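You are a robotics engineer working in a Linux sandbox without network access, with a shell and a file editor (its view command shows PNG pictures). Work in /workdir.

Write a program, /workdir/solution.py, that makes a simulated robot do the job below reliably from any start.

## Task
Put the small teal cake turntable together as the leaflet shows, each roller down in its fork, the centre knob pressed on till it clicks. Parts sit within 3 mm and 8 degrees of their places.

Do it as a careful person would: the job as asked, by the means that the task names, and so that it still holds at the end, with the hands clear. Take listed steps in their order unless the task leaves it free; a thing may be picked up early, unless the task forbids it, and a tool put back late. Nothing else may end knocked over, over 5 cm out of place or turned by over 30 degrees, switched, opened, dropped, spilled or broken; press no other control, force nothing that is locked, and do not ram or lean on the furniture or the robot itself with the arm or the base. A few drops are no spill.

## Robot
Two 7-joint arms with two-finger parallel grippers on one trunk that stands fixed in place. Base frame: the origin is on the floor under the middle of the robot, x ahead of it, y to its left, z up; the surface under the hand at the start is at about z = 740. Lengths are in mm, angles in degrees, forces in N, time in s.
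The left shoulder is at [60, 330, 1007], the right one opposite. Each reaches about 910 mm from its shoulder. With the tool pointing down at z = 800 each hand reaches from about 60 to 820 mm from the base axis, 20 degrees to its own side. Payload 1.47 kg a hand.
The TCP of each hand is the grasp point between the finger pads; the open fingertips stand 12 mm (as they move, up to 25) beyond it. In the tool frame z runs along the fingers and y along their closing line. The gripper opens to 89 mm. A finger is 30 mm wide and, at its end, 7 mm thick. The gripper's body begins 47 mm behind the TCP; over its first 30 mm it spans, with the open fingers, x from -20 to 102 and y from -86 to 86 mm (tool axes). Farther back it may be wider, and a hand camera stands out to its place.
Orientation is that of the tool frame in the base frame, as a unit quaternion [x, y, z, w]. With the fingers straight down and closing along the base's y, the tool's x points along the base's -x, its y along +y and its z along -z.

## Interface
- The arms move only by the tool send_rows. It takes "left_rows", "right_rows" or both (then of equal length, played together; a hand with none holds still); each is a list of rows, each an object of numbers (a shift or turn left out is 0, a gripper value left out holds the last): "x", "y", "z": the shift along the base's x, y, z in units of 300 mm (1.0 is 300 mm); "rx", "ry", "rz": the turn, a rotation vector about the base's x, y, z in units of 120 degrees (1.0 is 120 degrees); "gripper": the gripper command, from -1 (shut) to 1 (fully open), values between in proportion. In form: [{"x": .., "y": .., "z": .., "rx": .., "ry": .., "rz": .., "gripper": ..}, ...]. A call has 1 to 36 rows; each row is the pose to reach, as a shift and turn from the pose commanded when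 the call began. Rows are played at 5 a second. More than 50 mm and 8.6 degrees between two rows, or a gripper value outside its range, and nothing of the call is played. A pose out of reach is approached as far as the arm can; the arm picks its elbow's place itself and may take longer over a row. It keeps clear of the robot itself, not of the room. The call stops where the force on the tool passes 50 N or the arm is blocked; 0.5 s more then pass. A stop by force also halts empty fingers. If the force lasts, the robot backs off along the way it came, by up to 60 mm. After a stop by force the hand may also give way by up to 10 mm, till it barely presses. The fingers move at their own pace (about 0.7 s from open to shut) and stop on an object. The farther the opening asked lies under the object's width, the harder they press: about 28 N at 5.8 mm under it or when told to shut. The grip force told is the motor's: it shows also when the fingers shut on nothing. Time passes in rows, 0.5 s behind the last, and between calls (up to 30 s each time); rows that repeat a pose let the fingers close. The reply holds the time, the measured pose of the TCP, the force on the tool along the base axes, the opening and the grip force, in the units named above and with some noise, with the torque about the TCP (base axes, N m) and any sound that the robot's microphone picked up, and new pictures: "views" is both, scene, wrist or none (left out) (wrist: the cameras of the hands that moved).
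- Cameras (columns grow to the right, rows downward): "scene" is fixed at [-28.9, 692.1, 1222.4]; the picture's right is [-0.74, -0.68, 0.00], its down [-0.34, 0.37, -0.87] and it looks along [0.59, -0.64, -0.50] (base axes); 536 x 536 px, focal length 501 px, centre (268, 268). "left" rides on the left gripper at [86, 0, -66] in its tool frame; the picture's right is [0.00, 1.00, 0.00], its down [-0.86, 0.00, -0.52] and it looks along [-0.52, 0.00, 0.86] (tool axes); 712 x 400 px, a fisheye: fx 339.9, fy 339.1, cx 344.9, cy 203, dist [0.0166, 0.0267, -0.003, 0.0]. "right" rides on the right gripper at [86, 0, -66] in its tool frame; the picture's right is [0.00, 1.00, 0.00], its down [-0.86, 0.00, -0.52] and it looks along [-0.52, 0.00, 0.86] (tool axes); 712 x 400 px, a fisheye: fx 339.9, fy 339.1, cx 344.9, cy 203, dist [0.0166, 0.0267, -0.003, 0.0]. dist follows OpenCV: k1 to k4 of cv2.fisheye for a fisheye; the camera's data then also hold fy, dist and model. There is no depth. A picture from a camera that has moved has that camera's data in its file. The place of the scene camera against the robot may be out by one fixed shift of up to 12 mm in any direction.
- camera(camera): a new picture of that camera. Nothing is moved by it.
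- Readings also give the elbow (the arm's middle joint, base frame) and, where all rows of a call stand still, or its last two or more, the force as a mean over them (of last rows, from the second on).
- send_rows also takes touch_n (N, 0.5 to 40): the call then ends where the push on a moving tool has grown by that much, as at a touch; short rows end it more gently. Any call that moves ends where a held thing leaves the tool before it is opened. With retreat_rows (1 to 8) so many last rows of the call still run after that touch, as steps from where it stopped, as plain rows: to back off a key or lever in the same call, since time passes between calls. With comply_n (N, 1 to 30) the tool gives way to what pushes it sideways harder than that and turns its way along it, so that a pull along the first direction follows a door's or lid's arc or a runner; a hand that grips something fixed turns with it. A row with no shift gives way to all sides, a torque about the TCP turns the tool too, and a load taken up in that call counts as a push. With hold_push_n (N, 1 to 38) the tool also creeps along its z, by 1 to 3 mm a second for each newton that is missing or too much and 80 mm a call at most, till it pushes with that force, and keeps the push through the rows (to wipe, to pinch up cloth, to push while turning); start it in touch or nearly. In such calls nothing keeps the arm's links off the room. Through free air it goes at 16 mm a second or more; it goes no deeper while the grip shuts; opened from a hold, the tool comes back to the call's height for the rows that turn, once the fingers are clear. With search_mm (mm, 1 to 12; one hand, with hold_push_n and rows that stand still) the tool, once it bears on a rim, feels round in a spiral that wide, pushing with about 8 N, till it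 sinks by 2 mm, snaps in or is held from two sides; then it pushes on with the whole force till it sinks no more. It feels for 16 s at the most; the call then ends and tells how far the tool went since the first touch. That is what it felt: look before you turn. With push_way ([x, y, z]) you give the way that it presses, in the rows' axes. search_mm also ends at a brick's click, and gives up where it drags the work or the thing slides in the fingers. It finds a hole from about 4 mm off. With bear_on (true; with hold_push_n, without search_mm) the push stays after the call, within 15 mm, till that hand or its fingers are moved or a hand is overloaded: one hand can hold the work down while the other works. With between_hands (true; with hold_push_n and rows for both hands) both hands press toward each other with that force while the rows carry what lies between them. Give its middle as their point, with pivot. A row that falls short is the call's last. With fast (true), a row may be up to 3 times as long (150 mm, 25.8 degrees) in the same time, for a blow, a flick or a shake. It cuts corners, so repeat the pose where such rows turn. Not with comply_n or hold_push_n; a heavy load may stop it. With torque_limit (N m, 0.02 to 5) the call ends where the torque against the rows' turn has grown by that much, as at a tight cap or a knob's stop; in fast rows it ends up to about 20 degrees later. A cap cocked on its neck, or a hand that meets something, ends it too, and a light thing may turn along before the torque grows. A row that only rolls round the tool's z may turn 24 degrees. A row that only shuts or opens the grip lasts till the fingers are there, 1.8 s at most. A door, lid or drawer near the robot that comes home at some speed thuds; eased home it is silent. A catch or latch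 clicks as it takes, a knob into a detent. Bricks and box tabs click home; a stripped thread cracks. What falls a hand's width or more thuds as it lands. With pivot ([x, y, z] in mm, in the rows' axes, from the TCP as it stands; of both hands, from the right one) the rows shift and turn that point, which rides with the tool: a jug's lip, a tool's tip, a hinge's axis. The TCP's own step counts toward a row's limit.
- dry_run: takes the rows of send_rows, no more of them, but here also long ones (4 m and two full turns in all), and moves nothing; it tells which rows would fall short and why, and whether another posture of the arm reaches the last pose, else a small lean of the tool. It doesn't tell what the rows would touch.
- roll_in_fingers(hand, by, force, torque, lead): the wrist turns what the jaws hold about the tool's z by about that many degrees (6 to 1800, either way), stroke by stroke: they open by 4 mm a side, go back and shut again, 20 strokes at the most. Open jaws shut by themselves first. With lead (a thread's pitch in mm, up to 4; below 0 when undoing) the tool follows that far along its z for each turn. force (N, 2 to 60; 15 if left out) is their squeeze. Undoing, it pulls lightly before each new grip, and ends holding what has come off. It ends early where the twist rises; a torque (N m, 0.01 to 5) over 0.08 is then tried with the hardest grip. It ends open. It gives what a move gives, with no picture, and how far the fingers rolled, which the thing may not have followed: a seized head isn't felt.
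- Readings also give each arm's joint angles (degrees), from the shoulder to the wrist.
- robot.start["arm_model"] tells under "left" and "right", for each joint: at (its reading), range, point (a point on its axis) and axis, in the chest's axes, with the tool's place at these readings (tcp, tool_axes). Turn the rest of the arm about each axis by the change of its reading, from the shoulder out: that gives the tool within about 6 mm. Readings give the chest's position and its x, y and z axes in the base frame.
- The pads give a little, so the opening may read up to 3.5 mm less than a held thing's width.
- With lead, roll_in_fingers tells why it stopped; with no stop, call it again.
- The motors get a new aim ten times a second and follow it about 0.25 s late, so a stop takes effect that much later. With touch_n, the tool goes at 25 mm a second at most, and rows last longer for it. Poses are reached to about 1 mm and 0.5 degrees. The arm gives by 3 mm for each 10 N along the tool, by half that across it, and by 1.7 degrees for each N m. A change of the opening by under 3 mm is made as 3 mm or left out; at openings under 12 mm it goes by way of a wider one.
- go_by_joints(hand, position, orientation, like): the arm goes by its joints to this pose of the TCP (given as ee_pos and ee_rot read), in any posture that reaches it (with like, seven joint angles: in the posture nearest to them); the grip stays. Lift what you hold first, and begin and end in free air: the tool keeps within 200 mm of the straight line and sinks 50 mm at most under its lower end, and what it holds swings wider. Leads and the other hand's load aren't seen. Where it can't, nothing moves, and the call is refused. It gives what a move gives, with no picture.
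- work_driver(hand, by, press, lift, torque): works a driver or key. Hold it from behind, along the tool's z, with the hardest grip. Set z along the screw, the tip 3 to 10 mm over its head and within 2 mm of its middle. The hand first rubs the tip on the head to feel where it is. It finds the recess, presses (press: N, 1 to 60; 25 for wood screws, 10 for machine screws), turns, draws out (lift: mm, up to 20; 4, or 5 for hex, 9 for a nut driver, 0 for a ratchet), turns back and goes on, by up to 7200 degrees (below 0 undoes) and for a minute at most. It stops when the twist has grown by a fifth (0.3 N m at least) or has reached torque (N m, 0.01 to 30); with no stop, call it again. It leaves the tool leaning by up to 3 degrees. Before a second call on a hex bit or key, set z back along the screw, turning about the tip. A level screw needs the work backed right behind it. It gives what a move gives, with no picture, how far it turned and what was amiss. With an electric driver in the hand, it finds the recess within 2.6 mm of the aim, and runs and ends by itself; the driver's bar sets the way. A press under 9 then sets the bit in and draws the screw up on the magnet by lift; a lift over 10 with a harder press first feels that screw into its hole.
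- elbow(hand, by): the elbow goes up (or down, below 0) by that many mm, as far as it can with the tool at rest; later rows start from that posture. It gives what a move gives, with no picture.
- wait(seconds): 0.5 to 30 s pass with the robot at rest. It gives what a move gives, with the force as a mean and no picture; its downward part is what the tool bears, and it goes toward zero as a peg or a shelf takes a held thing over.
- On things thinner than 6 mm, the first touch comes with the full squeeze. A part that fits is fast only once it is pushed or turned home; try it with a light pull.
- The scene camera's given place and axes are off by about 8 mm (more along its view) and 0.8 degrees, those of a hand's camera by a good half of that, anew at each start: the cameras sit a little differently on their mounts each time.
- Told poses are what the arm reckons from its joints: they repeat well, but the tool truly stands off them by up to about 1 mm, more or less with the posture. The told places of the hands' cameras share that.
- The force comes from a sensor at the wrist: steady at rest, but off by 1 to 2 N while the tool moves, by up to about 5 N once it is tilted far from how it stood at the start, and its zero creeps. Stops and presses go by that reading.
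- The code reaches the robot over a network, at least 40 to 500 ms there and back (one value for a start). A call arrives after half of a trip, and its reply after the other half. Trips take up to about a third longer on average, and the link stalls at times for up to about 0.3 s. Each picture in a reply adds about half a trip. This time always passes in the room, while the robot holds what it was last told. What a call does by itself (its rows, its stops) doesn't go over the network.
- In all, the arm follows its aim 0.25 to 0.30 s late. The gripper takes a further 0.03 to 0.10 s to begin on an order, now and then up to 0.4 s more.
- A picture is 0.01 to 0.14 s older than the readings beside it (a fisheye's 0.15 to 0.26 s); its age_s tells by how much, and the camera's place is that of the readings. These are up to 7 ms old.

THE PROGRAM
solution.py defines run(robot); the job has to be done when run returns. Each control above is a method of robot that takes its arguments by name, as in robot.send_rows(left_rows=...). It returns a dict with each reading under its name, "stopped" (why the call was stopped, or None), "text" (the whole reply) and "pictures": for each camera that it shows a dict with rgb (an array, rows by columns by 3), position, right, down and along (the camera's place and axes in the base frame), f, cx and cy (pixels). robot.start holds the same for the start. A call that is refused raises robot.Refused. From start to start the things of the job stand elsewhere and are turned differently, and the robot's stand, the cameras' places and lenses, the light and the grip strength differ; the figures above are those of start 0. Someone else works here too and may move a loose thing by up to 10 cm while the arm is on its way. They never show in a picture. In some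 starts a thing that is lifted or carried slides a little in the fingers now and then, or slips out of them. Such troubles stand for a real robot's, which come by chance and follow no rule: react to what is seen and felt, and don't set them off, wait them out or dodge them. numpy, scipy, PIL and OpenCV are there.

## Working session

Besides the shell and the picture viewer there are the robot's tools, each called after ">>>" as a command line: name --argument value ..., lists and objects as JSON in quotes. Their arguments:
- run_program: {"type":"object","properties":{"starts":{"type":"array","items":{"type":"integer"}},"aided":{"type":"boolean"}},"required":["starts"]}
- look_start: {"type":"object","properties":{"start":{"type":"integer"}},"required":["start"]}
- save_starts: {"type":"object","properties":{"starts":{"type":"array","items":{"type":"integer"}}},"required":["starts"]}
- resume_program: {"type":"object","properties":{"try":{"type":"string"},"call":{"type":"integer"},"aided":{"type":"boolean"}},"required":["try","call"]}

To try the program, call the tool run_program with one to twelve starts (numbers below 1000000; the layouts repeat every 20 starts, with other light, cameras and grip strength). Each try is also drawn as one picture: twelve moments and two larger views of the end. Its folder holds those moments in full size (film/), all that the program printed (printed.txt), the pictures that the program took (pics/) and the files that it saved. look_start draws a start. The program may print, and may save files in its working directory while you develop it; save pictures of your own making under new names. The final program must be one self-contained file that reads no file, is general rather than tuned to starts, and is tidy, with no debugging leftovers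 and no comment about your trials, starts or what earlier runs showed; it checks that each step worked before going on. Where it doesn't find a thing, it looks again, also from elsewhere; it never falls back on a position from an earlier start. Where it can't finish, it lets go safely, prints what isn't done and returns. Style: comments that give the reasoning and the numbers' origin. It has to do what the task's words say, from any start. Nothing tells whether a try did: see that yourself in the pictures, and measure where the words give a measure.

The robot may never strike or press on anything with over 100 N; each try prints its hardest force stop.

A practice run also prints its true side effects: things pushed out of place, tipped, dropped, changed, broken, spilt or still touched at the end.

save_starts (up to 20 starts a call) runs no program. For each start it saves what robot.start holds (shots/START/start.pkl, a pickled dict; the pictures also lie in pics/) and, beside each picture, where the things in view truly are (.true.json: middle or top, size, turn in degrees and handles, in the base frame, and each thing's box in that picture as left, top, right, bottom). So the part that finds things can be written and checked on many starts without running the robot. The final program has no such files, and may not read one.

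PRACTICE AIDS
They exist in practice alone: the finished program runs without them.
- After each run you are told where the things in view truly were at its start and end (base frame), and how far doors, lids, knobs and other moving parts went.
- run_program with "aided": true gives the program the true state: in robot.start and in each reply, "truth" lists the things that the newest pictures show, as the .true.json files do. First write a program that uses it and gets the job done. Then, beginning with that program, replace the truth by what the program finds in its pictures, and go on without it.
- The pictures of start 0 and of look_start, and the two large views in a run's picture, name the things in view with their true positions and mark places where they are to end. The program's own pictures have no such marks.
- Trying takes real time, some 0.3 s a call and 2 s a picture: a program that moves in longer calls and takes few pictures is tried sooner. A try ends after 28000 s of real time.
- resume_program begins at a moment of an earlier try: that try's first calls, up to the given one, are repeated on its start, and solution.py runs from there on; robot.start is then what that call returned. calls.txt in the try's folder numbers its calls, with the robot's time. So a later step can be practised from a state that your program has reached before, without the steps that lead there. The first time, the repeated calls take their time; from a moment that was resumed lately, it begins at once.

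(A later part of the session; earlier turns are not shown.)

```bash
cd /workdir; cat dev/p2_vision.py
```

```text
# ---------------------------------------------------------------------------------- pictures

class View:
    """A hand camera's picture, with the geometry to go between pixels and the room."""

    def __init__(self, picture, hand):
        self.hand = hand
        self.rgb = picture['rgb'].astype(np.float32)
        u, _, vt = np.linalg.svd(np.column_stack([picture[k] for k in ('right', 'down', 'along')]))
        self.axes, self.place = u @ vt, np.array(picture['position'], float)
        self.focal = np.array([picture['f'], picture['fy']])
        self.centre = np.array([picture['cx'], picture['cy']])
        self.dist = picture['dist']
        self.colours = {}
        self.free = self._mask_fingers(hand)

    def project(self, points, mount=None):
        """Pixels of points. mount is the camera's shift and turn from its given place."""
        mount = self.hand.mount if mount is None else mount
        q = ((points - self.place) @ self.axes - mount[:3]) @ turn('xyz', mount[3:])
        off_axis = np.hypot(q[..., 0], q[..., 1]) + 1e-9
        angle = np.arctan2(off_axis, q[..., 2])
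        bent = angle * np.polyval([*self.dist[::-1], 1.0], angle ** 2)
        return q[..., :2] * (bent / off_axis)[..., None] * self.focal + self.centre

    def _mask_fingers(self, hand):
        """Where the picture shows the room: not the fingers and their links, not the lens' rim."""
        free = (self.rgb.max(axis=2) > 0).astype(np.uint8)
        free = cv2.erode(cv2.morphologyEx(free, cv2.MORPH_CLOSE, np.ones((15, 15))), np.ones((7, 7)))
        inner, tip = hand.opening / 2, tip_reach(hand.opening)
        for side in (-1, 1):
            pad = box((-16, 16), (side * (inner - 0.5), side * (inner + 9)), (tip - 45, tip + 1))
            link = box((-17, 19), (side * inner, side * (inner + 28)), (tip - 60, tip - 36))
            for piece in (pad, link):
                pixels = self.project(hand.pose(piece)).round().astype(np.int32)
                cv2.fillConvexPoly(free, cv2.convexHull(pixels), 0)
        return cv2.erode(free, np.ones((5, 5)), borderValue=0).astype(np.float32)

    def colour(self, name):
        """How teal, pink, golden, dark or black each pixel is. Ratios, so the light drops out."""
        if name not in self.colours:
            r, g, b = cv2.split(cv2.GaussianBlur(self.rgb, (0, 0), 0.7) + 6)
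            self.colours[name] = {
                'teal': lambda: (g - r) / (g + r),
                'pink': lambda: 2 * (r + b - 2 * g) / (r + b + 2 * g),
                'gold': lambda: (r - b) / (r + b),
                'dark': lambda: -0.3 * np.log(r + g + b),
                # Dark and colourless: a shadow is dark too, but keeps the colour of its ground.
                'black': lambda: self.colour('dark') - 1.5 * np.hypot(r - g, r - b) / (r + g + b + 30),
            }[name]()
        return self.colours[name]

    def shows(self, points):
        return sample(self.free, self.project(points)) > 0.99

    def read(self, colour, points):
        return sample(self.colour(colour), self.project(points))

    def eye(self):
        return self.place + self.axes @ self.hand.mount[:3]


def sample(image, pixels):
    """The image between its pixels; 0 outside it."""
    return ndimage.map_coordinates(image, [pixels[..., 1], pixels[..., 0]], order=1)


# ------------------------------------------------------------------------------------ shapes

class Rings:
    """Flat circles, each (centre, radius, colour, side, half).

    side is 1 where the colour lies inside the circle, else -1. half is 1 or -1 where only the
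    half near to or far from the camera shows as an edge, else 0.
    """

    def __init__(self, circles):
        self.circles = circles

    def outline(self, view, pose):
        """Points of the part, the picture's direction out of the colour there, and the colour."""
        edges = []
        for centre, radius, colour, side, half in self.circles:
            points = circle(radius, count=int(24 + radius)) + centre
            pixels = view.project(pose(points))
            along = np.roll(pixels, -1, axis=0) - np.roll(pixels, 1, axis=0)
            normals = along[:, ::-1] * (1, -1) / np.linalg.norm(along, axis=1)[:, None]
            outward = np.sign(np.sum(normals * (pixels - pixels.mean(axis=0))))
            keep = half * (points - centre) @ (pose.inverse()(view.place) - centre) >= 0
            edges.append((points[keep], normals[keep] * outward * side, colour))
        return edges


class Solid:
    """A part of one colour made of convex pieces. Its outline below 'floor' may be hidden."""

    def __init__(self, colour, pieces, floor=-np.inf):
        self.colour, self.pieces, self.floor = colour, pieces, floor

    def outline(self, view, pose):
        covered = np.zeros(view.free.shape, np.uint8)
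        points, normals = [], []
        for piece in self.pieces:
            pixels = view.project(pose(piece))
            order = cv2.convexHull(pixels.astype(np.float32), returnPoints=False)[:, 0]
            cv2.fillConvexPoly(covered, (pixels[order] * 16).round().astype(np.int32), 1, shift=4)
            loop = np.append(order, order[0])
            sides = np.diff(pixels[loop], axis=0)
            lengths = np.linalg.norm(sides, axis=1) + 1e-9
            ends = np.append(0, np.cumsum(lengths))
            at = np.arange(1.0, ends[-1], 2.5)          # a point every 2.5 pixels
            side = np.searchsorted(ends, at) - 1
            points.append(np.column_stack([np.interp(at, ends, c) for c in piece[loop].T]))
            normals.append(sides[side][:, ::-1] * (1, -1) / lengths[side][:, None])
        points, normals = np.vstack(points), np.vstack(normals)
        pixels = view.project(pose(points))
        keep = points @ pose.axes[2] > self.floor
        for beyond in (2.0, 3.5):                       # only edges against the background
            keep &= sample(covered, pixels + beyond * normals) == 0
        return [(points[keep], normals[keep], self.colour)]


def turned_piece(*profile):
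    return np.vstack([circle(radius, z) for radius, z in profile])


def cage_pieces():
    """The hub and five arms; each fork is two cheeks, two side bars and four posts."""
    arm = [box((17, 42), (-3.8, 3.8), (0, 5))]
    for side in (-1, 1):
        cheek = (FORK_R + side * 7, FORK_R + side * 10.8)
        arm.append(box(cheek, (-15, 15), (0, 7.2)))
        arm.append(box((44, 60), (side * 12, side * 15), (0, 4.5)))
        post = ((3, 7), (11, 7), (7.8, 16.8), (5, 16.8), (3, 12))
        arm += [np.array([[r, way * t, z] for r in cheek for t, z in post]) for way in (-1, 1)]
    pieces = [piece @ turn('z', 72 * k).T for k in range(5) for piece in arm]
    return [piece - 9 * Z for piece in [turned_piece((18, 0), (18, 17.4)), *pieces]]


# The foot's origin is the middle of its track, the platter's the middle of its top, and that of
# the others their centre. The platter has two raised teal rings; through its finger holes the
# dark shows between the near top edge and the far bottom edge of its 8 mm plate.
FOOT = Rings([((0, 0, 0), 44.0, 'teal', 1, 0), ((0, 0, 0), 60.0, 'teal', -1, 0)])
PLATTER = Rings([((0, 0, 0.8), radius, 'teal', side, 0)
                 for radius, side in ((58.4, -1), (63.7, 1), (78.4, -1), (83.7, 1))]
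                + [((0, at, z), 14.0, 'dark', 1, half)
                   for at in (-HOLE_AT, HOLE_AT) for z, half in ((0, 1), (-8, -1))])
BUSH = Solid('gold', [turned_piece((11, -9.5), (11, 7.8), (9.3, 9.5))])
KNOB = Solid('teal', [turned_piece((11, -7.5), (11, 5.5), (9, 7.5))])
CAGE = Solid('black', cage_pieces())
ROLLER = Solid('pink', [turned_piece((10, -6), (11, -5), (11, 5), (10, 6))],
               floor=-6.0)                              # the rest may be in a pocket or a fork


# ----------------------------------------------------------------------------------- fitting

EDGE_STEP = 0.05        # least change of a colour over two pixels that counts as an edge
EDGE_NOISE = 1.5        # pixels; more than one edge's scatter, as neighbours share their errors
MOUNT_SPREAD = (5, 5, 5, 0.5, 0.5, 0.5)      # the error of a hand camera's given place and axes
SEEN = 0.45             # share of its outline that a part shows even beside and behind others


def find_edges(view, shape, pose, window, mount=None):
    """Look across the expected outline, window pixels either way, for the colour's steepest drop.

    Gives the part's points, the normals, the edges' pixels, and how many points were in sight.
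    """
    steps = np.arange(-window - 1, window + 1.01, 0.25)
    middles = steps[4:-4]
    found, in_sight = [], 0
    for points, normals, colour in shape.outline(view, pose):
        pixels = view.project(pose(points), mount)
        across = pixels[:, None] + normals[:, None] * steps[:, None]
        free = sample(view.free, across).min(axis=1, initial=1) > 0.99
        profile = sample(view.colour(colour), across)
        drop = profile[:, :-8] - profile[:, 8:]
        peak, at = drop.max(axis=1), drop.argmax(axis=1)
        weight = np.clip(drop - 0.6 * peak[:, None], 0, None) * (abs(middles - middles[at, None]) < 2.1)
        offset = weight @ middles / (weight.sum(axis=1) + 1e-9)
        good = free & (peak > EDGE_STEP) & (at > 0) & (at < len(middles) - 1)
        found.append((points[good], normals[good], (pixels + normals * offset[:, None])[good]))
        in_sight += free.sum()
    return *(np.vstack(column) for column in zip(*found)), in_sight


def fit(views, shape, pose, sideways, height, tilt=0, spin=0, windows=(8, 6, 4, 3), calibrate=False):
    """Move a shape onto its edges in the views; with calibrate, the camera's mount too.

    sideways, height, tilt and spin tell how far the pose may be off (0: it is known). Gives the
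    pose and the share of the outline within 1.2 pixels of an edge, in the worst of the views.
    """
    hand = views[0].hand
    # The unknowns: the pose's shift and turn, the mount, and the pixels by which blur swells it.
    first = np.array([*np.zeros(6), *hand.mount, 0.0])
    spread = np.array([sideways, sideways, height, tilt, tilt, spin,
                       *np.multiply(MOUNT_SPREAD, calibrate), 0.3])
    free, now = np.flatnonzero(spread), first.copy()

    def pose_at(state):
        return (pose + state[:3]).turned('xyz', state[3:6])

    def misses(state):
        moved = pose_at(state)
        return [np.sum((view.project(moved(points), state[6:12]) - pixels) * normals, axis=1) + state[12]
                for view, (points, normals, pixels, _) in zip(views, edges)]

    for window in windows:
        edges = [find_edges(view, shape, pose_at(now), window, now[6:12]) for view in views]
        miss = np.concatenate(misses(now))
        slopes = np.column_stack([(np.concatenate(misses(now + 0.01 * np.eye(13)[i])) - miss) / 0.01
                                  for i in free])
        prior, step = spread[free] ** -2, np.zeros(len(free))
        for scale in np.geomspace(window, window / 4, 8):      # stray edges count ever less
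            weight = 1 / (1 + ((miss + slopes @ step) / scale) ** 2) / EDGE_NOISE ** 2
            step = -np.linalg.solve(slopes.T * weight @ slopes + np.diag(prior),
                                    slopes.T * weight @ miss + prior * (now - first)[free])
        now[free] += step
    share = min(np.sum(abs(miss) < 1.2) / max(in_sight, 20)
                for miss, (*_, in_sight) in zip(misses(now), edges))
    if calibrate:
        hand.mount = now[6:12]
    return pose_at(now), share


def best_of(fits):
    return max(fits, key=lambda result: result[1])


# ------------------------------------------------------------------------------------- parts

MAP_STEP = 1.5          # mm per pixel of the pictures redrawn as seen from above


class Part:
    """A kind of part. Unless a kind says otherwise it is small, round and stands upright.

    colour, contrast   what it stands out by, and about half of what a true one gives
    radius, below, above   its extent from its origin
    width, gap         what the fingers close on, and how far above its underside their tips stay
    seat               its origin above the track when it is in place
    rim                stopped higher than this above its seat, it has not found its way in
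    """

    tilt = 0                    # of its axis when it is in place
    spins = range(0, 360, 6)    # the turns about its axis that leave it the same
    pattern_turns = (0,)
    pattern_heights = (0,)      # above its place on the table; a plain spot is found at any

    def pattern(self, radius, angle):
        """Where, seen from above, the part has its colour and where it has not."""
        return radius < 7, (radius > 20) & (radius < 26)

    def starts(self, views, pose):
        """Poses to fit from, each with how far its tilt may be off: upright, then lying."""
        return [(Pose(pose.place), 0.3)] + [(Pose(pose.place, turn('ZY', (yaw, 90))), 12)
                                            for yaw in range(0, 180, 30)]

    def depth(self, pose, up=Z):
        """How far the part reaches down from its origin."""
        along = abs(pose.axis @ up)
        return self.below * along + self.radius * math.sqrt(max(0.0, 1 - along ** 2))

    def askew(self, pose):
        """How far its axis is from the way it has to stand."""
        return abs(pose.tilt - self.tilt)

    def candidates(self, view, z):
        """Rough poses, the clearest first, of what looks like this part with its origin at z."""
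        along = view.axes[:, 2]
        middle = view.place + along * (z - view.place[2]) / along[2]
        steps = np.arange(-200, 201) * MAP_STEP
        plane = middle + steps[:, None, None] * Y + steps[:, None] * X
        pixels = view.project(plane).astype(np.float32)
        seen = cv2.remap(view.free, pixels, None, cv2.INTER_NEAREST)
        colour = cv2.remap(view.colour(self.colour), pixels, None, cv2.INTER_LINEAR)
        # Less of the colour than the table has is no contrast, or a gap in the cage would be gold.
        colour = np.maximum(colour, np.median(colour[seen > 0])) * seen

        def mean_under(mask):
            kernel = mask.astype(np.float32) / mask.sum()
            total, cover = (cv2.filter2D(image, -1, kernel, borderType=cv2.BORDER_CONSTANT)
                            for image in (colour, seen))
            return np.where(cover > 0.55, total / np.maximum(cover, 0.55), np.nan)

        span = int(max(self.radius + 8, 27) / MAP_STEP)
        y, x = np.mgrid[-span:span + 1, -span:span + 1] * MAP_STEP
        scores = []
        for yaw in self.pattern_turns:
            inside, outside = self.pattern(np.hypot(x, y), np.degrees(np.arctan2(y, x)) - yaw)
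            scores.append(np.nan_to_num(mean_under(inside) - mean_under(outside)))
        best, turns = np.max(scores, axis=0), np.take(self.pattern_turns, np.argmax(scores, axis=0))
        peaks = np.argwhere((best > self.contrast) & (best == ndimage.maximum_filter(best, span)))
        peaks = sorted(map(tuple, peaks), key=lambda peak: -best[peak])[:12]
        return [Pose(plane[peak]).turned('z', turns[peak]) for peak in peaks]

    def fit(self, views, pose, sideways, height, tilt=0):
        return fit(views, self.shape, pose, sideways, height, tilt, 10 if self.radius > 50 else 0)

    def match(self, views, pose):
        """The best fit of this part near a rough place, however it lies."""
        return best_of(self.fit(views, start, 5, 5, tilt) for start, tilt in self.starts(views, pose))

    def sight(self, views, table, possible):
        """Poses of this part, the surest first, where the rays of two views meet at a possible place."""
        found, tried = [], []
        for height in self.pattern_heights:
            rays = [(view, pose) for view in views
                    for pose in self.candidates(view, table + self.below + height)]
            for (view, pose), (other, other_pose) in itertools.combinations(rays, 2):
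                if view is other or apart(pose.place, other_pose.place) > 60:
                    continue
                place, miss = crossing(view.eye(), pose.place, other.eye(), other_pose.place)
                if miss < 6 and possible(place) and all(np.linalg.norm(place - p) > 12 for p in tried):
                    tried.append(place)
                    pose, share = self.match([view, other], Pose(place, pose.axes))
                    if share > SEEN and all(apart(pose.place, p.place) > 12 for p, _ in found):
                        found.append((pose, share))
            if found:
                break
        return [pose for pose, _ in sorted(found, key=lambda result: -result[1])]


def crossing(start, through, other_start, other_through):
    """Where two rays pass nearest to each other, and by how much they miss."""
    ways = np.column_stack([through - start, other_start - other_through])
    lengths = np.linalg.lstsq(ways, other_start - start, rcond=None)[0]
    one, other = start + lengths[0] * ways[:, 0], other_start - lengths[1] * ways[:, 1]
    return (one + other) / 2, np.linalg.norm(one - other)


class Foot(Part):
    name, shape, colour, contrast = 'foot', FOOT, 'teal', 0.12
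    radius, below, above, seat = 80.0, TRACK_H, 0.0, 0.0

    def pattern(self, radius, angle):
        return (abs(radius - 33) < 7) | (abs(radius - 69) < 5), abs(radius - 52) < 5

    def starts(self, views, pose):
        return [(pose, 0)]


class Bush(Part):
    name, shape, colour, contrast = 'bush', BUSH, 'gold', 0.08
    radius, below, above, width, gap, seat, rim = 11.0, 9.5, 9.5, 22.0, 3.0, 9.5, 36.0


class Cage(Part):
    name, shape, colour, contrast = 'cage', CAGE, 'black', 0.2
    radius, below, above, width, gap, seat, rim = 65.0, 9.0, 9.0, 36.0, 7.0, 9.0, 17.0
    pattern_turns, pattern_heights = range(0, 72, 6), (0, 25)

    def pattern(self, radius, angle):
        angle = np.radians(wrap(angle, 72))
        out, across = radius * np.cos(angle), abs(radius * np.sin(angle))
        inside = (radius < 17) | ((out < 63) & (across < np.where(out < 41, 3.5, 14)))
        return inside, (radius > 24) & (radius < 70) & (across > np.where(out < 37, 9, 20))

    def starts(self, views, pose):
        return [(pose, 0.3), (pose, 10)]


class Roller(Part):
    name, shape, colour, contrast = 'roller', ROLLER, 'pink', 0.1
    radius, below, above, width, gap, seat, rim = 11.0, 6.0, 6.0, 22.0, 5.5, 11.0, 6.0
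    tilt = 90

    def starts(self, views, pose):
        """On its tread, or tipped over onto the end of its axle, which then stands at 43 degrees."""
        return [(Pose(pose.place, turn('ZY', (yaw, tilt))), 12)
                for tilt, turns in ((90, 180), (43, 360)) for yaw in range(0, turns, 45)]


class Platter(Part):
    name, shape, colour, contrast = 'platter', PLATTER, 'teal', 0.08
    radius, below, above, width, gap, seat, rim = 95.0, 18.0, 1.0, 34.0, 13.5, 30.7, 16.0
    pattern_heights = (0, 14, 28, 42)

    def pattern(self, radius, angle):
        from_ring = np.minimum(abs(radius - 61), abs(radius - 81))
        return from_ring < 2, (from_ring > 5) & (from_ring < 10)

    def starts(self, views, pose):
        """The rings don't tell where the finger holes are, so go round and look for the dark."""
        ring = Pose(pose.place)(circle(HOLE_AT, -4, 180))
        dark = sum(view.read('dark', ring) * view.shows(ring) for view in views)
        seen = sum(view.shows(ring) for view in views)
        dark = (dark[:90] + dark[90:]) / np.maximum(seen[:90] + seen[90:], 1)
        holes = 2 * np.argmax(ndimage.gaussian_filter1d(np.where(dark, dark, dark.min()), 6, mode='wrap'))
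        return [(Pose(pose.place).turned('z', holes - 90), 5)]


class Knob(Part):
    name, shape, colour, contrast = 'knob', KNOB, 'teal', 0.15
    radius, below, above, width, gap, seat, rim = 11.0, 7.5, 7.5, 22.0, 3.0, 39.5, 7.0


THE_FOOT, THE_BUSH, THE_CAGE, A_ROLLER, THE_PLATTER, THE_KNOB = (
    kind() for kind in (Foot, Bush, Cage, Roller, Platter, Knob))


def find_leaflet(views, foot):
    """The left end of the leaflet's lower edge, with y along that edge; None if it isn't seen.

    The edge is the longest straight line behind the foot with wood before it and paper behind.
    """
    xs, ys = np.arange(70, 320, 2.0), np.arange(-150, 400, 3.0)
    best, corner = 0.0, None
    for yaw in np.arange(-9, 9.1, 1.5):
        frame = Pose(foot.place - TRACK_H * Z).turned('z', yaw)
        before, behind = (frame(box(xs + side, ys, (0,))) for side in (-2.5, 2.5))
        votes = 0
        for view in views:
            # Wood is about 0.2 more golden than paper; half of that decides.
            paler = np.clip(view.read('gold', before) - view.read('gold', behind), 0, 0.2)
            votes = votes + (paler - 0.1) * view.shows(before) * view.shows(behind)
        runs = np.cumsum(votes.reshape(len(xs), len(ys)), axis=1)
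        if runs.max() > best:
            best, (i, j) = runs.max(), np.unravel_index(runs.argmax(), runs.shape)
            corner = frame @ Pose((xs[i], ys[j] + 1.5, 0))
    return corner if best > 3 else None
```

```bash
cd /workdir; cat dev/p3_hand.py; cat dev/p4_job.py; cat dev/footer.py
```

```text
# -------------------------------------------------------------------------------------- hands

class Unfinished(Exception):
    """The job can't go on."""


class Mishap(Exception):
    """This try at a step failed; the step may be tried again."""


def tool_axes(yaw, lean=0.0):
    """Fingers down, the camera looking towards yaw. A lean above 0 takes the wrist to its side."""
    return turn('ZY', (yaw, 180 - lean))


class Hand:
    """One arm with its gripper and camera. Moves are reckoned from the measured pose."""

    def __init__(self, robot, side):
        self.robot, self.side = robot, side
        self.mount = np.zeros(6)
        self.held = None            # the held part's (place, axes) in the tool frame
        self.take(robot.start)

    def take(self, reply):
        self.reply = reply
        self.tcp = np.array(reply[self.side + '_ee_pos'], float)
        self.axes = Rotation.from_quat(reply[self.side + '_ee_rot']).as_matrix()
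        self.opening = reply[self.side + '_grip_width']
        self.force = np.array(reply[self.side + '_contact_force'], float)

    @property
    def yaw(self):
        """Between -90 and 270, the span in which the wrist is worked."""
        return wrap(bearing(self.axes[:, 1]) - 180) + 90

    def send(self, rows, **options):
        try:
            self.take(self.robot.send_rows(**{self.side + '_rows': rows}, **options))
        except self.robot.Refused as refusal:
            raise Unfinished(f'a move was refused: {refusal}')
        return self.reply['stopped']

    def go(self, tcp=None, axes=None, opening=None, step=40.0, **options):
        """Go straight to a pose, step mm a row at the most. Gives why it was stopped, or None."""
        tcp = self.tcp if tcp is None else tcp
        axes = self.axes if axes is None else axes
        while True:
            shift = tcp - self.tcp
            swing = Rotation.from_matrix(axes @ self.axes.T).as_rotvec(degrees=True)
            count = max(1, math.ceil(np.linalg.norm(shift) / step), math.ceil(np.linalg.norm(swing) / 8))
            rows = []
            for done in np.arange(1, min(count, 36) + 1) / count:
                row = dict(zip(('x', 'y', 'z', 'rx', 'ry', 'rz'),
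                               map(float, [*(shift * done / 300), *(swing * done / 120)])))
                if opening is not None:
                    row['gripper'] = opening / 44.5 - 1
                rows.append(row)
            before = self.tcp
            stopped = self.send(rows, **options)
            if stopped or count <= 36 or np.linalg.norm(self.tcp - before) < step:
                return stopped

    def move(self, tcp=None, axes=None, opening=None, step=40.0):
        """A move through free air, which has to arrive."""
        stopped = self.go(tcp, axes, opening, step)
        if stopped:
            raise Mishap(stopped)
        if tcp is not None and np.linalg.norm(tcp - self.tcp) > 5:
            raise Mishap(f'the hand does not reach {np.round(tcp)}')

    def settle(self, tcp, axes):
        """A first move ends up to 1 mm off; take out the rest."""
        for _ in range(4):
            self.move(tcp, axes)
            if apart(tcp, self.tcp) < 0.35:
                break

    def grip(self, opening):
        self.send([{'gripper': opening / 44.5 - 1}])

    def look(self):
        """A picture is up to 0.26 s older than its camera's place, so the arm rests first."""
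        self.take(self.robot.wait(seconds=0.5))
        return View(self.robot.camera(camera=self.side)['pictures'][self.side], self)

    def hold(self, pose):
        self.held = (pose[:3] - self.tcp) @ self.axes, self.axes.T @ axes_of(pose)

    def held_pose(self):
        angles = Rotation.from_matrix(self.axes @ self.held[1]).as_euler('ZYX', degrees=True)
        return make_pose(self.tcp + self.axes @ self.held[0], *angles)

    def pose_for(self, pose):
        """The TCP and tool axes that bring the held part to a pose."""
        axes = axes_of(pose) @ self.held[1].T
        return pose[:3] - axes @ self.held[0], axes


# ---------------------------------------------------------------------------------------- job

SHOULDER = np.array([60.0, 330.0, 1007.0])      # the left one
REACH = 700.0
CAMERA = np.array([86.0, 0.0, -66.0])           # in the tool frame
PARKED = np.array([330.0, -430.0, 1060.0])


class Job:
    def __init__(self, robot):
        self.robot = robot
        self.hand = Hand(robot, 'left')
        self.table = TABLE_Z
        self.foot = None
        self.loose = {}
        self.cage = None

    # ---- looking

    def overview(self, x, y):
        self.rise(900)
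        self.hand.move(np.array([x, y, self.table + 230]), tool_axes(15, -10), 89)
        return self.hand.look()

    def rise(self, z):
        if self.hand.tcp[2] < z - 3:
            self.hand.move(np.array([*self.hand.tcp[:2], z]))

    def found_in(self, views, part):
        """Poses of the part that two of the views agree on, the best first."""
        z = self.table + part.rest
        rough = [[pose for pose in part.candidates(view, z) if part.radius > 50 or view.on_wood(pose[:3])]
                 for view in views]
        found = []
        for i in range(len(views)):
            for j in range(i):
                for a in rough[i]:
                    for b in rough[j]:
                        if apart(a, b) < 12 and all(apart(a, pose) > 15 for pose, _ in found):
                            start = make_pose((a[:3] + b[:3]) / 2, a[3])
                            pose, share = part.match([views[i], views[j]], start, 4)
                            if share > 0.45 and abs(pose[2] - z) < 14:
                                found.append((pose, share))
        return [pose for pose, _ in sorted(found, key=lambda result: -result[1])]

    def survey(self):
        Hand(self.robot, 'right').move(PARKED, tool_axes(-30))
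        self.hand.take(self.robot.go_by_joints(hand='left', position=[420, 400, 970], orientation=Rotation.from_matrix(tool_axes(15, -10)).as_quat().tolist(), like=[43, -18, -50, 126, -13, 76, -165]))
        views = [self.overview(420, y) for y in (420, 300, 170, 40, -90)]
        feet = self.found_in(views, THE_FOOT)
        if not feet:
            raise Unfinished('no foot')
        self.foot = feet[0]
        self.calibrate(views)
        for part in (THE_BUSH, THE_CAGE, A_ROLLER, THE_PLATTER, THE_KNOB):
            self.loose[part] = self.found_in(views, part)
            print(part.name, [np.round(p[:4], 1).tolist() for p in self.loose[part]])

    def aim(self, place, distance, yaw, lean):
        axes = tool_axes(yaw, lean)
        self.hand.move(place - axes @ (CAMERA + distance * np.array([-0.517, 0, 0.856])), axes)
        return self.hand.look()

    def calibrate(self, views):
        views = views + [self.aim(self.foot[:3], *pose) for pose in
                 ((190, 0, -5), (190, 70, -28), (190, 140, -25), (210, 140, 0), (190, 70, 12))]
        self.foot, share = fit(views, FOOT, self.foot, (10, 10, 5, 0, 0, 0), (16, 10, 5, 3), True)
        self.table = self.foot[2] - TRACK_H
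        print('calibrated', self.hand.mount.round(2), self.foot[:3].round(2), share)

    def measure_foot(self, view):
        pose, share = fit([view], FOOT, self.foot, (5, 5, 0.3, 0, 0, 0))
        print('  foot', pose[:3].round(2), round(share, 2))
        if share < 0.3:
            raise Mishap('the foot is not where it was')
        self.foot[:2] = pose[:2]

    # ---- handling

    def grip_pose(self, point, width, yaw, lean):
        """The tool's pose with the middle of the fingertips' edge at a point."""
        axes = tool_axes(yaw, lean)
        return point - axes @ (0, 0, tip_reach(width)), axes

    def travel(self, tcp, axes, opening=None, step=40.0):
        hand = self.hand
        height = max(tcp[2], self.table + TRACK_H + SPINDLE_H + 45)
        self.rise(height)
        if abs(tcp[1] - hand.tcp[1]) > 60 and abs(tcp[0] - hand.tcp[0]) > 60:
            far, near = sorted((tcp, hand.tcp), key=lambda p: -p[0])
            corner = np.array([near[0] + 30, far[1], height])
            hand.move(corner, axes if far is tcp else None, opening, step)
        hand.move(np.array([*tcp[:2], height]), axes, opening, step)
        if height > tcp[2] + 1:
            hand.move(tcp, axes, None, step)

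    def inspect(self, part, pose, yaw, lean, opening):
        hand = self.hand
        axes = tool_axes(yaw, lean)
        top = np.array([*pose[:2], self.table + 30])
        self.travel(top + (0, 0, 95) - 35 * heading(yaw) + 35 * heading(yaw + 90), axes, opening)
        first = hand.look()
        near = sorted(part.candidates(first, pose[2]), key=lambda c: apart(c, pose))
        if near and 8 < apart(near[0], pose) < 130:
            print('  moved', near[0])
            return self.inspect(part, near[0], yaw, lean, opening)
        hand.move(top + (0, 0, 55), axes)
        second = hand.look()
        pose, share = part.match([first, second], pose, 2)
        print('  inspect', part.name, pose.round(2), round(share, 2))
        if share < 0.45:
            raise Mishap(f'the {part.name} is not where it was')
        return pose

    def pick(self, part, pose, tcp, axes, width, opening):
        hand = self.hand
        hand.go(tcp + (0, 0, 28), axes, opening)
        hand.settle(tcp + (0, 0, 22), axes)
        if hand.go(tcp, axes, step=4, touch_n=6):
            raise Mishap('touched on the way down')
        hand.grip(width - (8 if part is THE_PLATTER else 4))
        print('  gripped', hand.opening, hand.tcp - tcp, hand.force)
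        if abs(hand.opening - width + 1) > 3:
            raise Mishap('wrong width')
        pose = pose.copy()
        pose[:3] -= axes[:, 1] * ((pose[:3] - hand.tcp) @ axes[:, 1])
        hand.hold(pose)
        hand.move(hand.tcp + (0, 0, 25), step=10)

    def check_held(self, part, view):
        hand = self.hand
        expected = hand.held_pose()
        pose, share = fit([view], part.shape, expected, (0.7, 0.7, 2, 2 if part.radius > 50 else 0, 4, 1), (10, 5, 3))
        print('  held', (pose - expected).round(2), round(share, 2))

    def bring(self, part, seat, clear, step=40.0):
        """Carry the held part to 'clear' above its seat, and look."""
        hand = self.hand
        above = seat + (0, 0, clear, 0, 0, 0)
        self.travel(*hand.pose_for(above), step=step)
        view = hand.look()
        self.check_held(part, view)
        return view

    def lower(self, seat, start, end, touch=6):
        hand = self.hand
        hand.settle(*hand.pose_for(seat + (0, 0, start, 0, 0, 0)))
        stopped = hand.go(*hand.pose_for(seat + (0, 0, end, 0, 0, 0)), step=2, touch_n=touch)
        left = hand.held_pose() - seat
        print('  lowered', left[:3].round(2), hand.force, bool(stopped))
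        return left[2]

    def release(self, opening):
        hand = self.hand
        hand.grip(opening)
        hand.held = None
        hand.move(hand.tcp + (0, 0, 60), step=20)

    def easy_yaw(self, place):
        return max(0.0, bearing(place - SHOULDER) + 15)

    # ---- the leaflet's steps

    def fit_bush(self):
        pose = self.loose[THE_BUSH][0]
        yaw = self.easy_yaw(pose[:3])
        pose = self.inspect(THE_BUSH, pose, yaw, 0, 40)
        pose[2:4] = self.table, yaw
        self.pick(THE_BUSH, pose, *self.grip_pose(pose[:3] + (0, 0, 4), 22, yaw, 0), 22, 34)
        self.measure_foot(self.bring(THE_BUSH, make_pose(self.foot[:3], yaw), SPINDLE_H + 12))
        self.lower(make_pose(self.foot[:3], yaw), SPINDLE_H + 3, -1.5)
        self.release(32)
        print('  bush', fit([self.hand.look()], BUSH, self.foot, (0.3, 0.3, 5, 0, 0, 0)))

    def fit_cage(self):
        pose = self.loose[THE_CAGE][0]
        lean = float(np.clip((apart(pose, SHOULDER) - REACH + 20) / 4, 0, 18))
        yaw = bearing(pose[:3] - SHOULDER) + 20 if lean else 0
        pose = self.inspect(THE_CAGE, pose, yaw, lean, 60)
        pose[2] = self.table
        pose[3] = wrap(pose[3] - yaw + 16, 72) - 16 + yaw
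        self.pick(THE_CAGE, pose, *self.grip_pose(pose[:3] + (0, 0, 7 + lean / 4), 36, yaw, lean), 36, 46)
        goal = 0 if yaw - pose[3] > -10 else 72
        self.measure_foot(self.bring(THE_CAGE, make_pose(self.foot[:3], goal), SPINDLE_H + 12))
        self.lower(make_pose(self.foot[:3], goal), BUSH_H + 4, -1.5)
        self.release(46)
        self.cage, share = fit([self.hand.look()], CAGE, make_pose(self.foot[:3], 0), (0.5, 0.5, 3, 10, 0, 0))
        print('  cage', self.cage.round(2), share)

    def fork(self, k):
        direction = self.cage[3] + 72 * k
        return make_pose(self.cage[:3] * (1, 1, 0) + FORK_R * heading(direction) + (self.foot[2] + ROLLER_R) * Z,
                         wrap(direction - 72, 180) + 72)

    def fit_rollers(self):
        rollers = sorted(self.loose[A_ROLLER][:5], key=lambda pose: pose[0])
        for k, pose in zip((0, 3, 1, 4, 2), rollers):
            lean = 12 if pose[0] > rollers[-1][0] - 25 else 0
            yaw = wrap(pose[3], 180)
            pose = self.inspect(A_ROLLER, pose, yaw, lean, 40)
            pose[2], pose[3] = self.table + A_ROLLER.rest, wrap(pose[3], 180)
            yaw = pose[3]
            depth = 4.0 if lean else 6.0
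            point = pose[:3] - depth * Z + (4 * heading(yaw) + 0.85 * Z) * bool(lean)
            self.pick(A_ROLLER, pose, *self.grip_pose(point, 22, yaw, lean), 22, 32)
            view = self.bring(A_ROLLER, self.fork(k), 40)
            self.measure_foot(view)
            self.cage, share = fit([view], CAGE, make_pose(self.foot[:3], self.cage[3]), (0.4, 0.4, 0, 5, 0, 0))
            print('  cage', self.cage.round(2), round(share, 2))
            self.lower(self.fork(k), 20, 3, 3)
            self.release(30)
            pose, share = fit([self.hand.look()], ROLLER, self.fork(k), (0.5, 0.5, 3, 5, 3, 0))
            print('  roller', (pose - self.fork(k)).round(2), round(share, 2))

    def fit_platter(self):
        hand = self.hand
        pose = self.loose[THE_PLATTER][0]
        self.travel(np.array([*pose[:2], self.table + 150]), tool_axes(20, -15), 44)
        pose, share = THE_PLATTER.match([hand.look()], pose, 1)
        yaw = wrap(pose[3] - 90 - 70, 180) + 70
        axes = tool_axes(yaw, -35)
        offset = (PLATTER_H - 4.5) * Z + 1.6 * heading(yaw + 180) - axes @ (-15, 0, tip_reach(34))
        hand.move(pose[:3] + offset + (0, 0, 60), axes)
        pose, share = fit([hand.look()], PLATTER, make_pose(pose[:3], yaw + 90), (3, 3, 0.5, 3, 0, 0))
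        print('  platter', pose.round(2), round(share, 2))
        pose[2] = self.table
        self.pick(THE_PLATTER, pose, pose[:3] + offset, tool_axes(pose[3] - 90, -35), 35, 44)
        seat = make_pose(self.foot[:3] + (2 * ROLLER_R - SKIRT_H) * Z, 90 + 90)
        self.rise(hand.tcp[2] + 50)
        self.bring(THE_PLATTER, seat, 38, 25)
        self.lower(seat, 23, -1.5, 8)
        self.release(44)
        print('  platter', fit([hand.look()], PLATTER, seat, (1, 1, 3, 3, 3, 3)), seat)

    def fit_knob(self):
        hand = self.hand
        pose = self.loose[THE_KNOB][0]
        yaw = self.easy_yaw(pose[:3])
        pose = self.inspect(THE_KNOB, pose, yaw, 0, 40)
        pose[2:4] = self.table, yaw
        self.pick(THE_KNOB, pose, *self.grip_pose(pose[:3] + (0, 0, 4), 22, yaw, 0), 22, 34)
        seat = make_pose(self.foot[:3] + 30 * Z, yaw)
        self.bring(THE_KNOB, seat, 24)
        self.lower(seat, 15, -2, 6)
        print(hand.reply['text'][-300:])
        hand.send([{}] * 12, hold_push_n=36)
        print('  pressed', (hand.held_pose() - seat).round(2), hand.force, hand.reply['text'][-500:])
        self.release(32)
        print('  knob', fit([hand.look()], KNOB, seat, (0.3, 0.3, 5, 0, 0, 0)), seat)


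def run(robot):
    job = Job(robot)
    job.survey()
    for step in (job.fit_bush, job.fit_cage, job.fit_rollers, job.fit_platter, job.fit_knob):
        print(step.__name__)
        step()
    job.rise(950)


# ---- development hooks
import pickle as _pickle
np.set_printoptions(precision=2, suppress=True, linewidth=200)
_run, _look, _send = run, Hand.look, Hand.send
_views, _log = [], []
def _look2(self):
    v = _look(self)
    _views.append(dict(rgb=v.rgb.astype(np.uint8), position=v.place, right=v.axes[:, 0], down=v.axes[:, 1], along=v.axes[:, 2], f=v.focal[0], fy=v.focal[1],
                       cx=v.centre[0], cy=v.centre[1], dist=v.dist, tcp=self.tcp, quat=Rotation.from_matrix(self.axes).as_quat(), w=self.opening, mount=self.mount.copy(), time=self.reply['time']))
    _log.append(f'    view {len(_views) - 1}')
    return v
def _send2(self, rows, **o):
    before = self.tcp
    try: return _send(self, rows, **o)
    finally:
        r = self.reply; want = np.array([rows[-1].get(k, 0) for k in 'xyz']) * 300
        extra = [l for l in r['text'].split('\n') if not l.startswith(('time', 'left_', 'right_', 'chest', 'left joints', 'right joints', 'stops so'))]
        _log.append(f"{r['time']:.1f} {self.side[0]} n{len(rows)} {o or ''} at {self.tcp} yaw {self.yaw:.0f} err {self.tcp - before - want} f {self.force} w {self.opening} j {np.round(r[self.side + '_joint angles']).astype(int).tolist()} {' | '.join(extra)}")
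_print = print
def print(*a):
    _print(*a); _log.append('## ' + ' '.join(map(str, a)))
Hand.look, Hand.send = _look2, _send2
def run(robot):
    try: _run(robot)
    finally:
        _pickle.dump(_views, open('views.pkl', 'wb')); open('log.txt', 'w').write('\n'.join(_log) + '\n')
```

```bash
cd /workdir; cat dev/tv.py; cat dev/t8.py; ls runs; cat dev/ex8.py
```

```text
import pickle, types, time, json, glob
exec(open('/workdir/dev/p1_head.py').read()+open('/workdir/dev/p2_vision.py').read())
np.set_printoptions(precision=2,suppress=True,linewidth=170)
class H:
    def __init__(s,mount=None): s.mount=np.zeros(6) if mount is None else np.array(mount,float)
    def view(s,p):
        s.pose=Pose(p['tcp'],Rotation.from_quat(p['quat']).as_matrix()); s.opening=p['w']; return View(p,s)
def load(run, idx=None):
    V=pickle.load(open(f'/workdir/runs/{run}/views.pkl','rb')); h=H(V[-1]['mount'])
    return [h.view(V[i]) for i in (range(len(V)) if idx is None else idx)]
def show(p): return f'[{p.place[0]:.1f} {p.place[1]:.1f} {p.place[2]:.1f} tilt {p.tilt:.0f} to {bearing(p.axis):.0f} yaw {p.yaw:.0f}]'
def truth(s):
    T={}
    for c in ['scene','left','right']:
        for t in json.load(open(f'/workdir/shots/{s}/pics/000_{c}.true.json'))['things']: T[(t['name'],tuple(t['centre']))]=t
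    return list(T.values())
def overlay(v,shape,pose,k=3,pad=15,size=None,window=3,marks=True):
    im=cv2.resize(255*(v.rgb/255)**0.7,None,fx=k,fy=k,interpolation=cv2.INTER_CUBIC); im=np.clip(im,0,255).astype(np.uint8)
    fr=cv2.resize(v.free,None,fx=k,fy=k)<.5; im[fr]=im[fr]*0.7+np.array([0,0,60])
    allp=[]
    for pts,n,c in shape.outline(v,pose):
        uv=v.project(pose(pts)); allp.append(uv)
        if marks:
            for u in uv: cv2.circle(im,tuple(((u+.5)*k-.5).round().astype(int)),1,(255,0,0),-1)
    pts,n,px,_=find_edges(v,shape,pose,window)
    if marks:
        for u in px: cv2.circle(im,tuple(((u+.5)*k-.5).round().astype(int)),1,(0,255,0),-1)
    allp=np.vstack(allp); c=(allp.min(0)+allp.max(0))/2*k
    if size is None: size=((allp.max(0)-allp.min(0)+2*pad)*k).astype(int)
    return cv2.getRectSubPix(im,(int(size[0]),int(size[1])),tuple(float(round(x)) for x in c))
def tile(ims,n):
    h=max(i.shape[0] for i in ims); w=max(i.shape[1] for i in ims)
    ims=[np.pad(i,((0,h-i.shape[0]),(0,w-i.shape[1]),(0,0))) for i in ims]; ims+=[ims[0]*0]*(-len(ims)%n)
    return np.vstack([np.hstack(ims[i:i+n]) for i in range(0,len(ims),n)])
def save(name, im): cv2.imwrite(name, np.clip(im, 0, 255).astype(np.uint8)[:, :, ::-1])
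from tv import *
import sys
names={'bronze bush':THE_BUSH,'roller cage':THE_CAGE,'turntable roller':A_ROLLER,'small platter':THE_PLATTER,'centre knob':THE_KNOB}
for s in map(int,sys.argv[1:]):
    views=load(f"{'018' if s<10 else '019'}_start{s}"); T=truth(s); h=views[0].hand
    L=[t for t in T if t['name']=='turntable leaflet'][0]
    tc=np.array(L['centre'][:2])+(turn('z',L['yaw']+90)@(-72.5,210,0))[:2]
    t0=time.time()
    foot=THE_FOOT.sight(views[:5],740,lambda p:abs(p[2]-760)<25)[0].at_height(760.3)
    l0=find_leaflet(views[:5],foot)
    foot,share=fit(views,FOOT,foot,10,1,windows=(16,10,5,3),calibrate=True)
    l1=find_leaflet(views,foot); t1=time.time()
    print(s,'foot z',foot.place[2].round(1),'leaflet',(l0.place[:2]-tc).round(0),(l1.place[:2]-tc).round(1),l1.yaw-L['yaw']-90,f'{t1-t0:.1f}s',end=' | ')
    def possible(p):
        x,y,z=l1.inverse()(p)
        return 0<z<75 and -320<x<110 and -540<y<300 and (y>0 or x<LEAFLET_SLOPE*z-5)
    for n,part in names.items():
        t0=time.time(); F=part.sight(views[:5],foot.place[2]-TRACK_H,possible)
        tr=np.array([t['centre'] for t in T if t['name']==n],float)+(0,0,9*(part is THE_PLATTER))
        e=[np.linalg.norm(tr-p.place,axis=1).min() for p in F]
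        print(part.name,' '.join(f'{x:.0f}'+(f'/t{p.tilt:.0f}' if part.askew(p)>8 else '') for x,p in zip(e,F)),f'({time.time()-t0:.1f}s)',end='; ')
    print()
002_start0
003_start0
004_start0
005_start0
006_start0
008_start0
009_start0
010_start0
010_start1
010_start2
011_start0
011_start3
012_start0
012_start1
012_start3
013_start0
013_start2
013_start3
014_start3
015_start0
016_start0
017_start10
017_start11
017_start4
017_start5
017_start6
017_start7
017_start8
017_start9
018_start0
018_start1
018_start2
018_start3
018_start4
018_start5
018_start6
018_start7
018_start8
018_start9
019_start10
019_start11
019_start12
019_start13
019_start14
019_start15
019_start16
019_start17
019_start18
019_start19

def _run(robot):
    job = Job(robot); hand = job.hand
    Hand(robot, 'right').move(PARKED, tool_axes(-30))
    def home():
        job.rise(900); hand.move(np.array([400, 250, 950.]), None, 60)
        hand.take(robot.go_by_joints(hand='left', position=[420, 250, 970], orientation=Rotation.from_matrix(tool_axes(15, -10)).as_quat().tolist(), like=[48, -17, -41, 128, -7, 75, -153]))
    known = {}
    def truth(name, near=None):
        r = robot.camera(camera='left')
        for t in r['truth']:
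            if t['name'] != 'turntable roller': known[t['name']] = t
        ts = [t for t in r['truth'] if t['name'] == name]
        if near is not None: ts.sort(key=lambda t: np.linalg.norm(np.array(t['centre']) - near))
        return ts[0] if ts else known.get(name)
    for t in robot.start['truth']: known[t['name']] = t
    rl = sorted([t for t in robot.start['truth'] if t['name'] == 'turntable roller'], key=lambda t: t['centre'][0] - 0.3 * t['centre'][1])
    if rl: known['turntable roller'] = rl[0]
    for name, width, depth in (('bronze bush', 22, 6), ('roller cage', 36, 2), ('turntable roller', 22, 5), ('small platter', 35, 0), ('centre knob', 22, 4)):
        home(); truth(name)
        if name not in known: continue
        c = np.array(known[name]['centre'], float)
        try:
            yaw = job.easy_yaw(c); lean = 0
            if apart(c, SHOULDER) > 680: continue
            hand.move(np.array([c[0] - 30, c[1], 900]), tool_axes(yaw), width + 10); hand.move(c + (0, 0, 85))
            t = truth(name, c); c = np.array(t['centre'], float)
            if 'roller' in name and 'cage' not in name: yaw = wrap(t['yaw'] + 90, 180)
            if 'cage' in name: c -= 1.6 * heading(wrap(t['yaw'], 72)) * 0
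            p, axes = job.grip_pose(c - depth * Z, width, yaw, 0)
            if 'platter' in name:
                yaw = wrap(t['yaw'] - 90 - 80, 180) + 80; axes = tool_axes(yaw, -35)
                p = c + 4.5 * Z + 1.6 * heading(yaw + 180) - axes @ (-15, 0, tip_reach(34))
            hand.move(p + (0, 0, 50), axes); hand.settle(p + (0, 0, 22), axes); hand.go(p, step=4, touch_n=6); hand.grip(width - 6)
            p = hand.tcp; t = truth(name, c); rel0 = np.array(t['centre']) - hand.tcp; y0 = t['yaw']
            print(name, 'gripped', hand.opening, t['centre'])
            hand.move(p + (0, 0, 45), step=12)
            last = np.zeros(3)
            for k in range(8):
                t = truth(name, hand.tcp); rel = (np.array(t['centre']) - hand.tcp - rel0) @ turn('z', yaw)
                if np.linalg.norm(rel - last) > 1.8 or t['tilt'] > 1: print('  ', k, 'slid', rel.round(1), 'tilt', t['tilt'], 'yaw', t['yaw'] - y0, hand.opening)
                last = rel
                hand.move(p + (-30 if 'turntable' in name else 0, 70 * (-1) ** k * (k < 7), 45), step=20)
            hand.move(p + (0, 0, 45)); hand.move(p + (0, 0, 15)); hand.go(p, step=3, touch_n=4); hand.grip(width + 10); hand.move(p + (0, 0, 40))
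        except Mishap as m:
            at = hand.tcp; hand.take(robot.wait(seconds=2)); job.rise(900); t = truth(name, at)
            print('   MISHAP', name, str(m)[:70], 'at', at - p, 'ends', np.array(t['centre']) - at * (1, 1, 0), t['tilt'])
```

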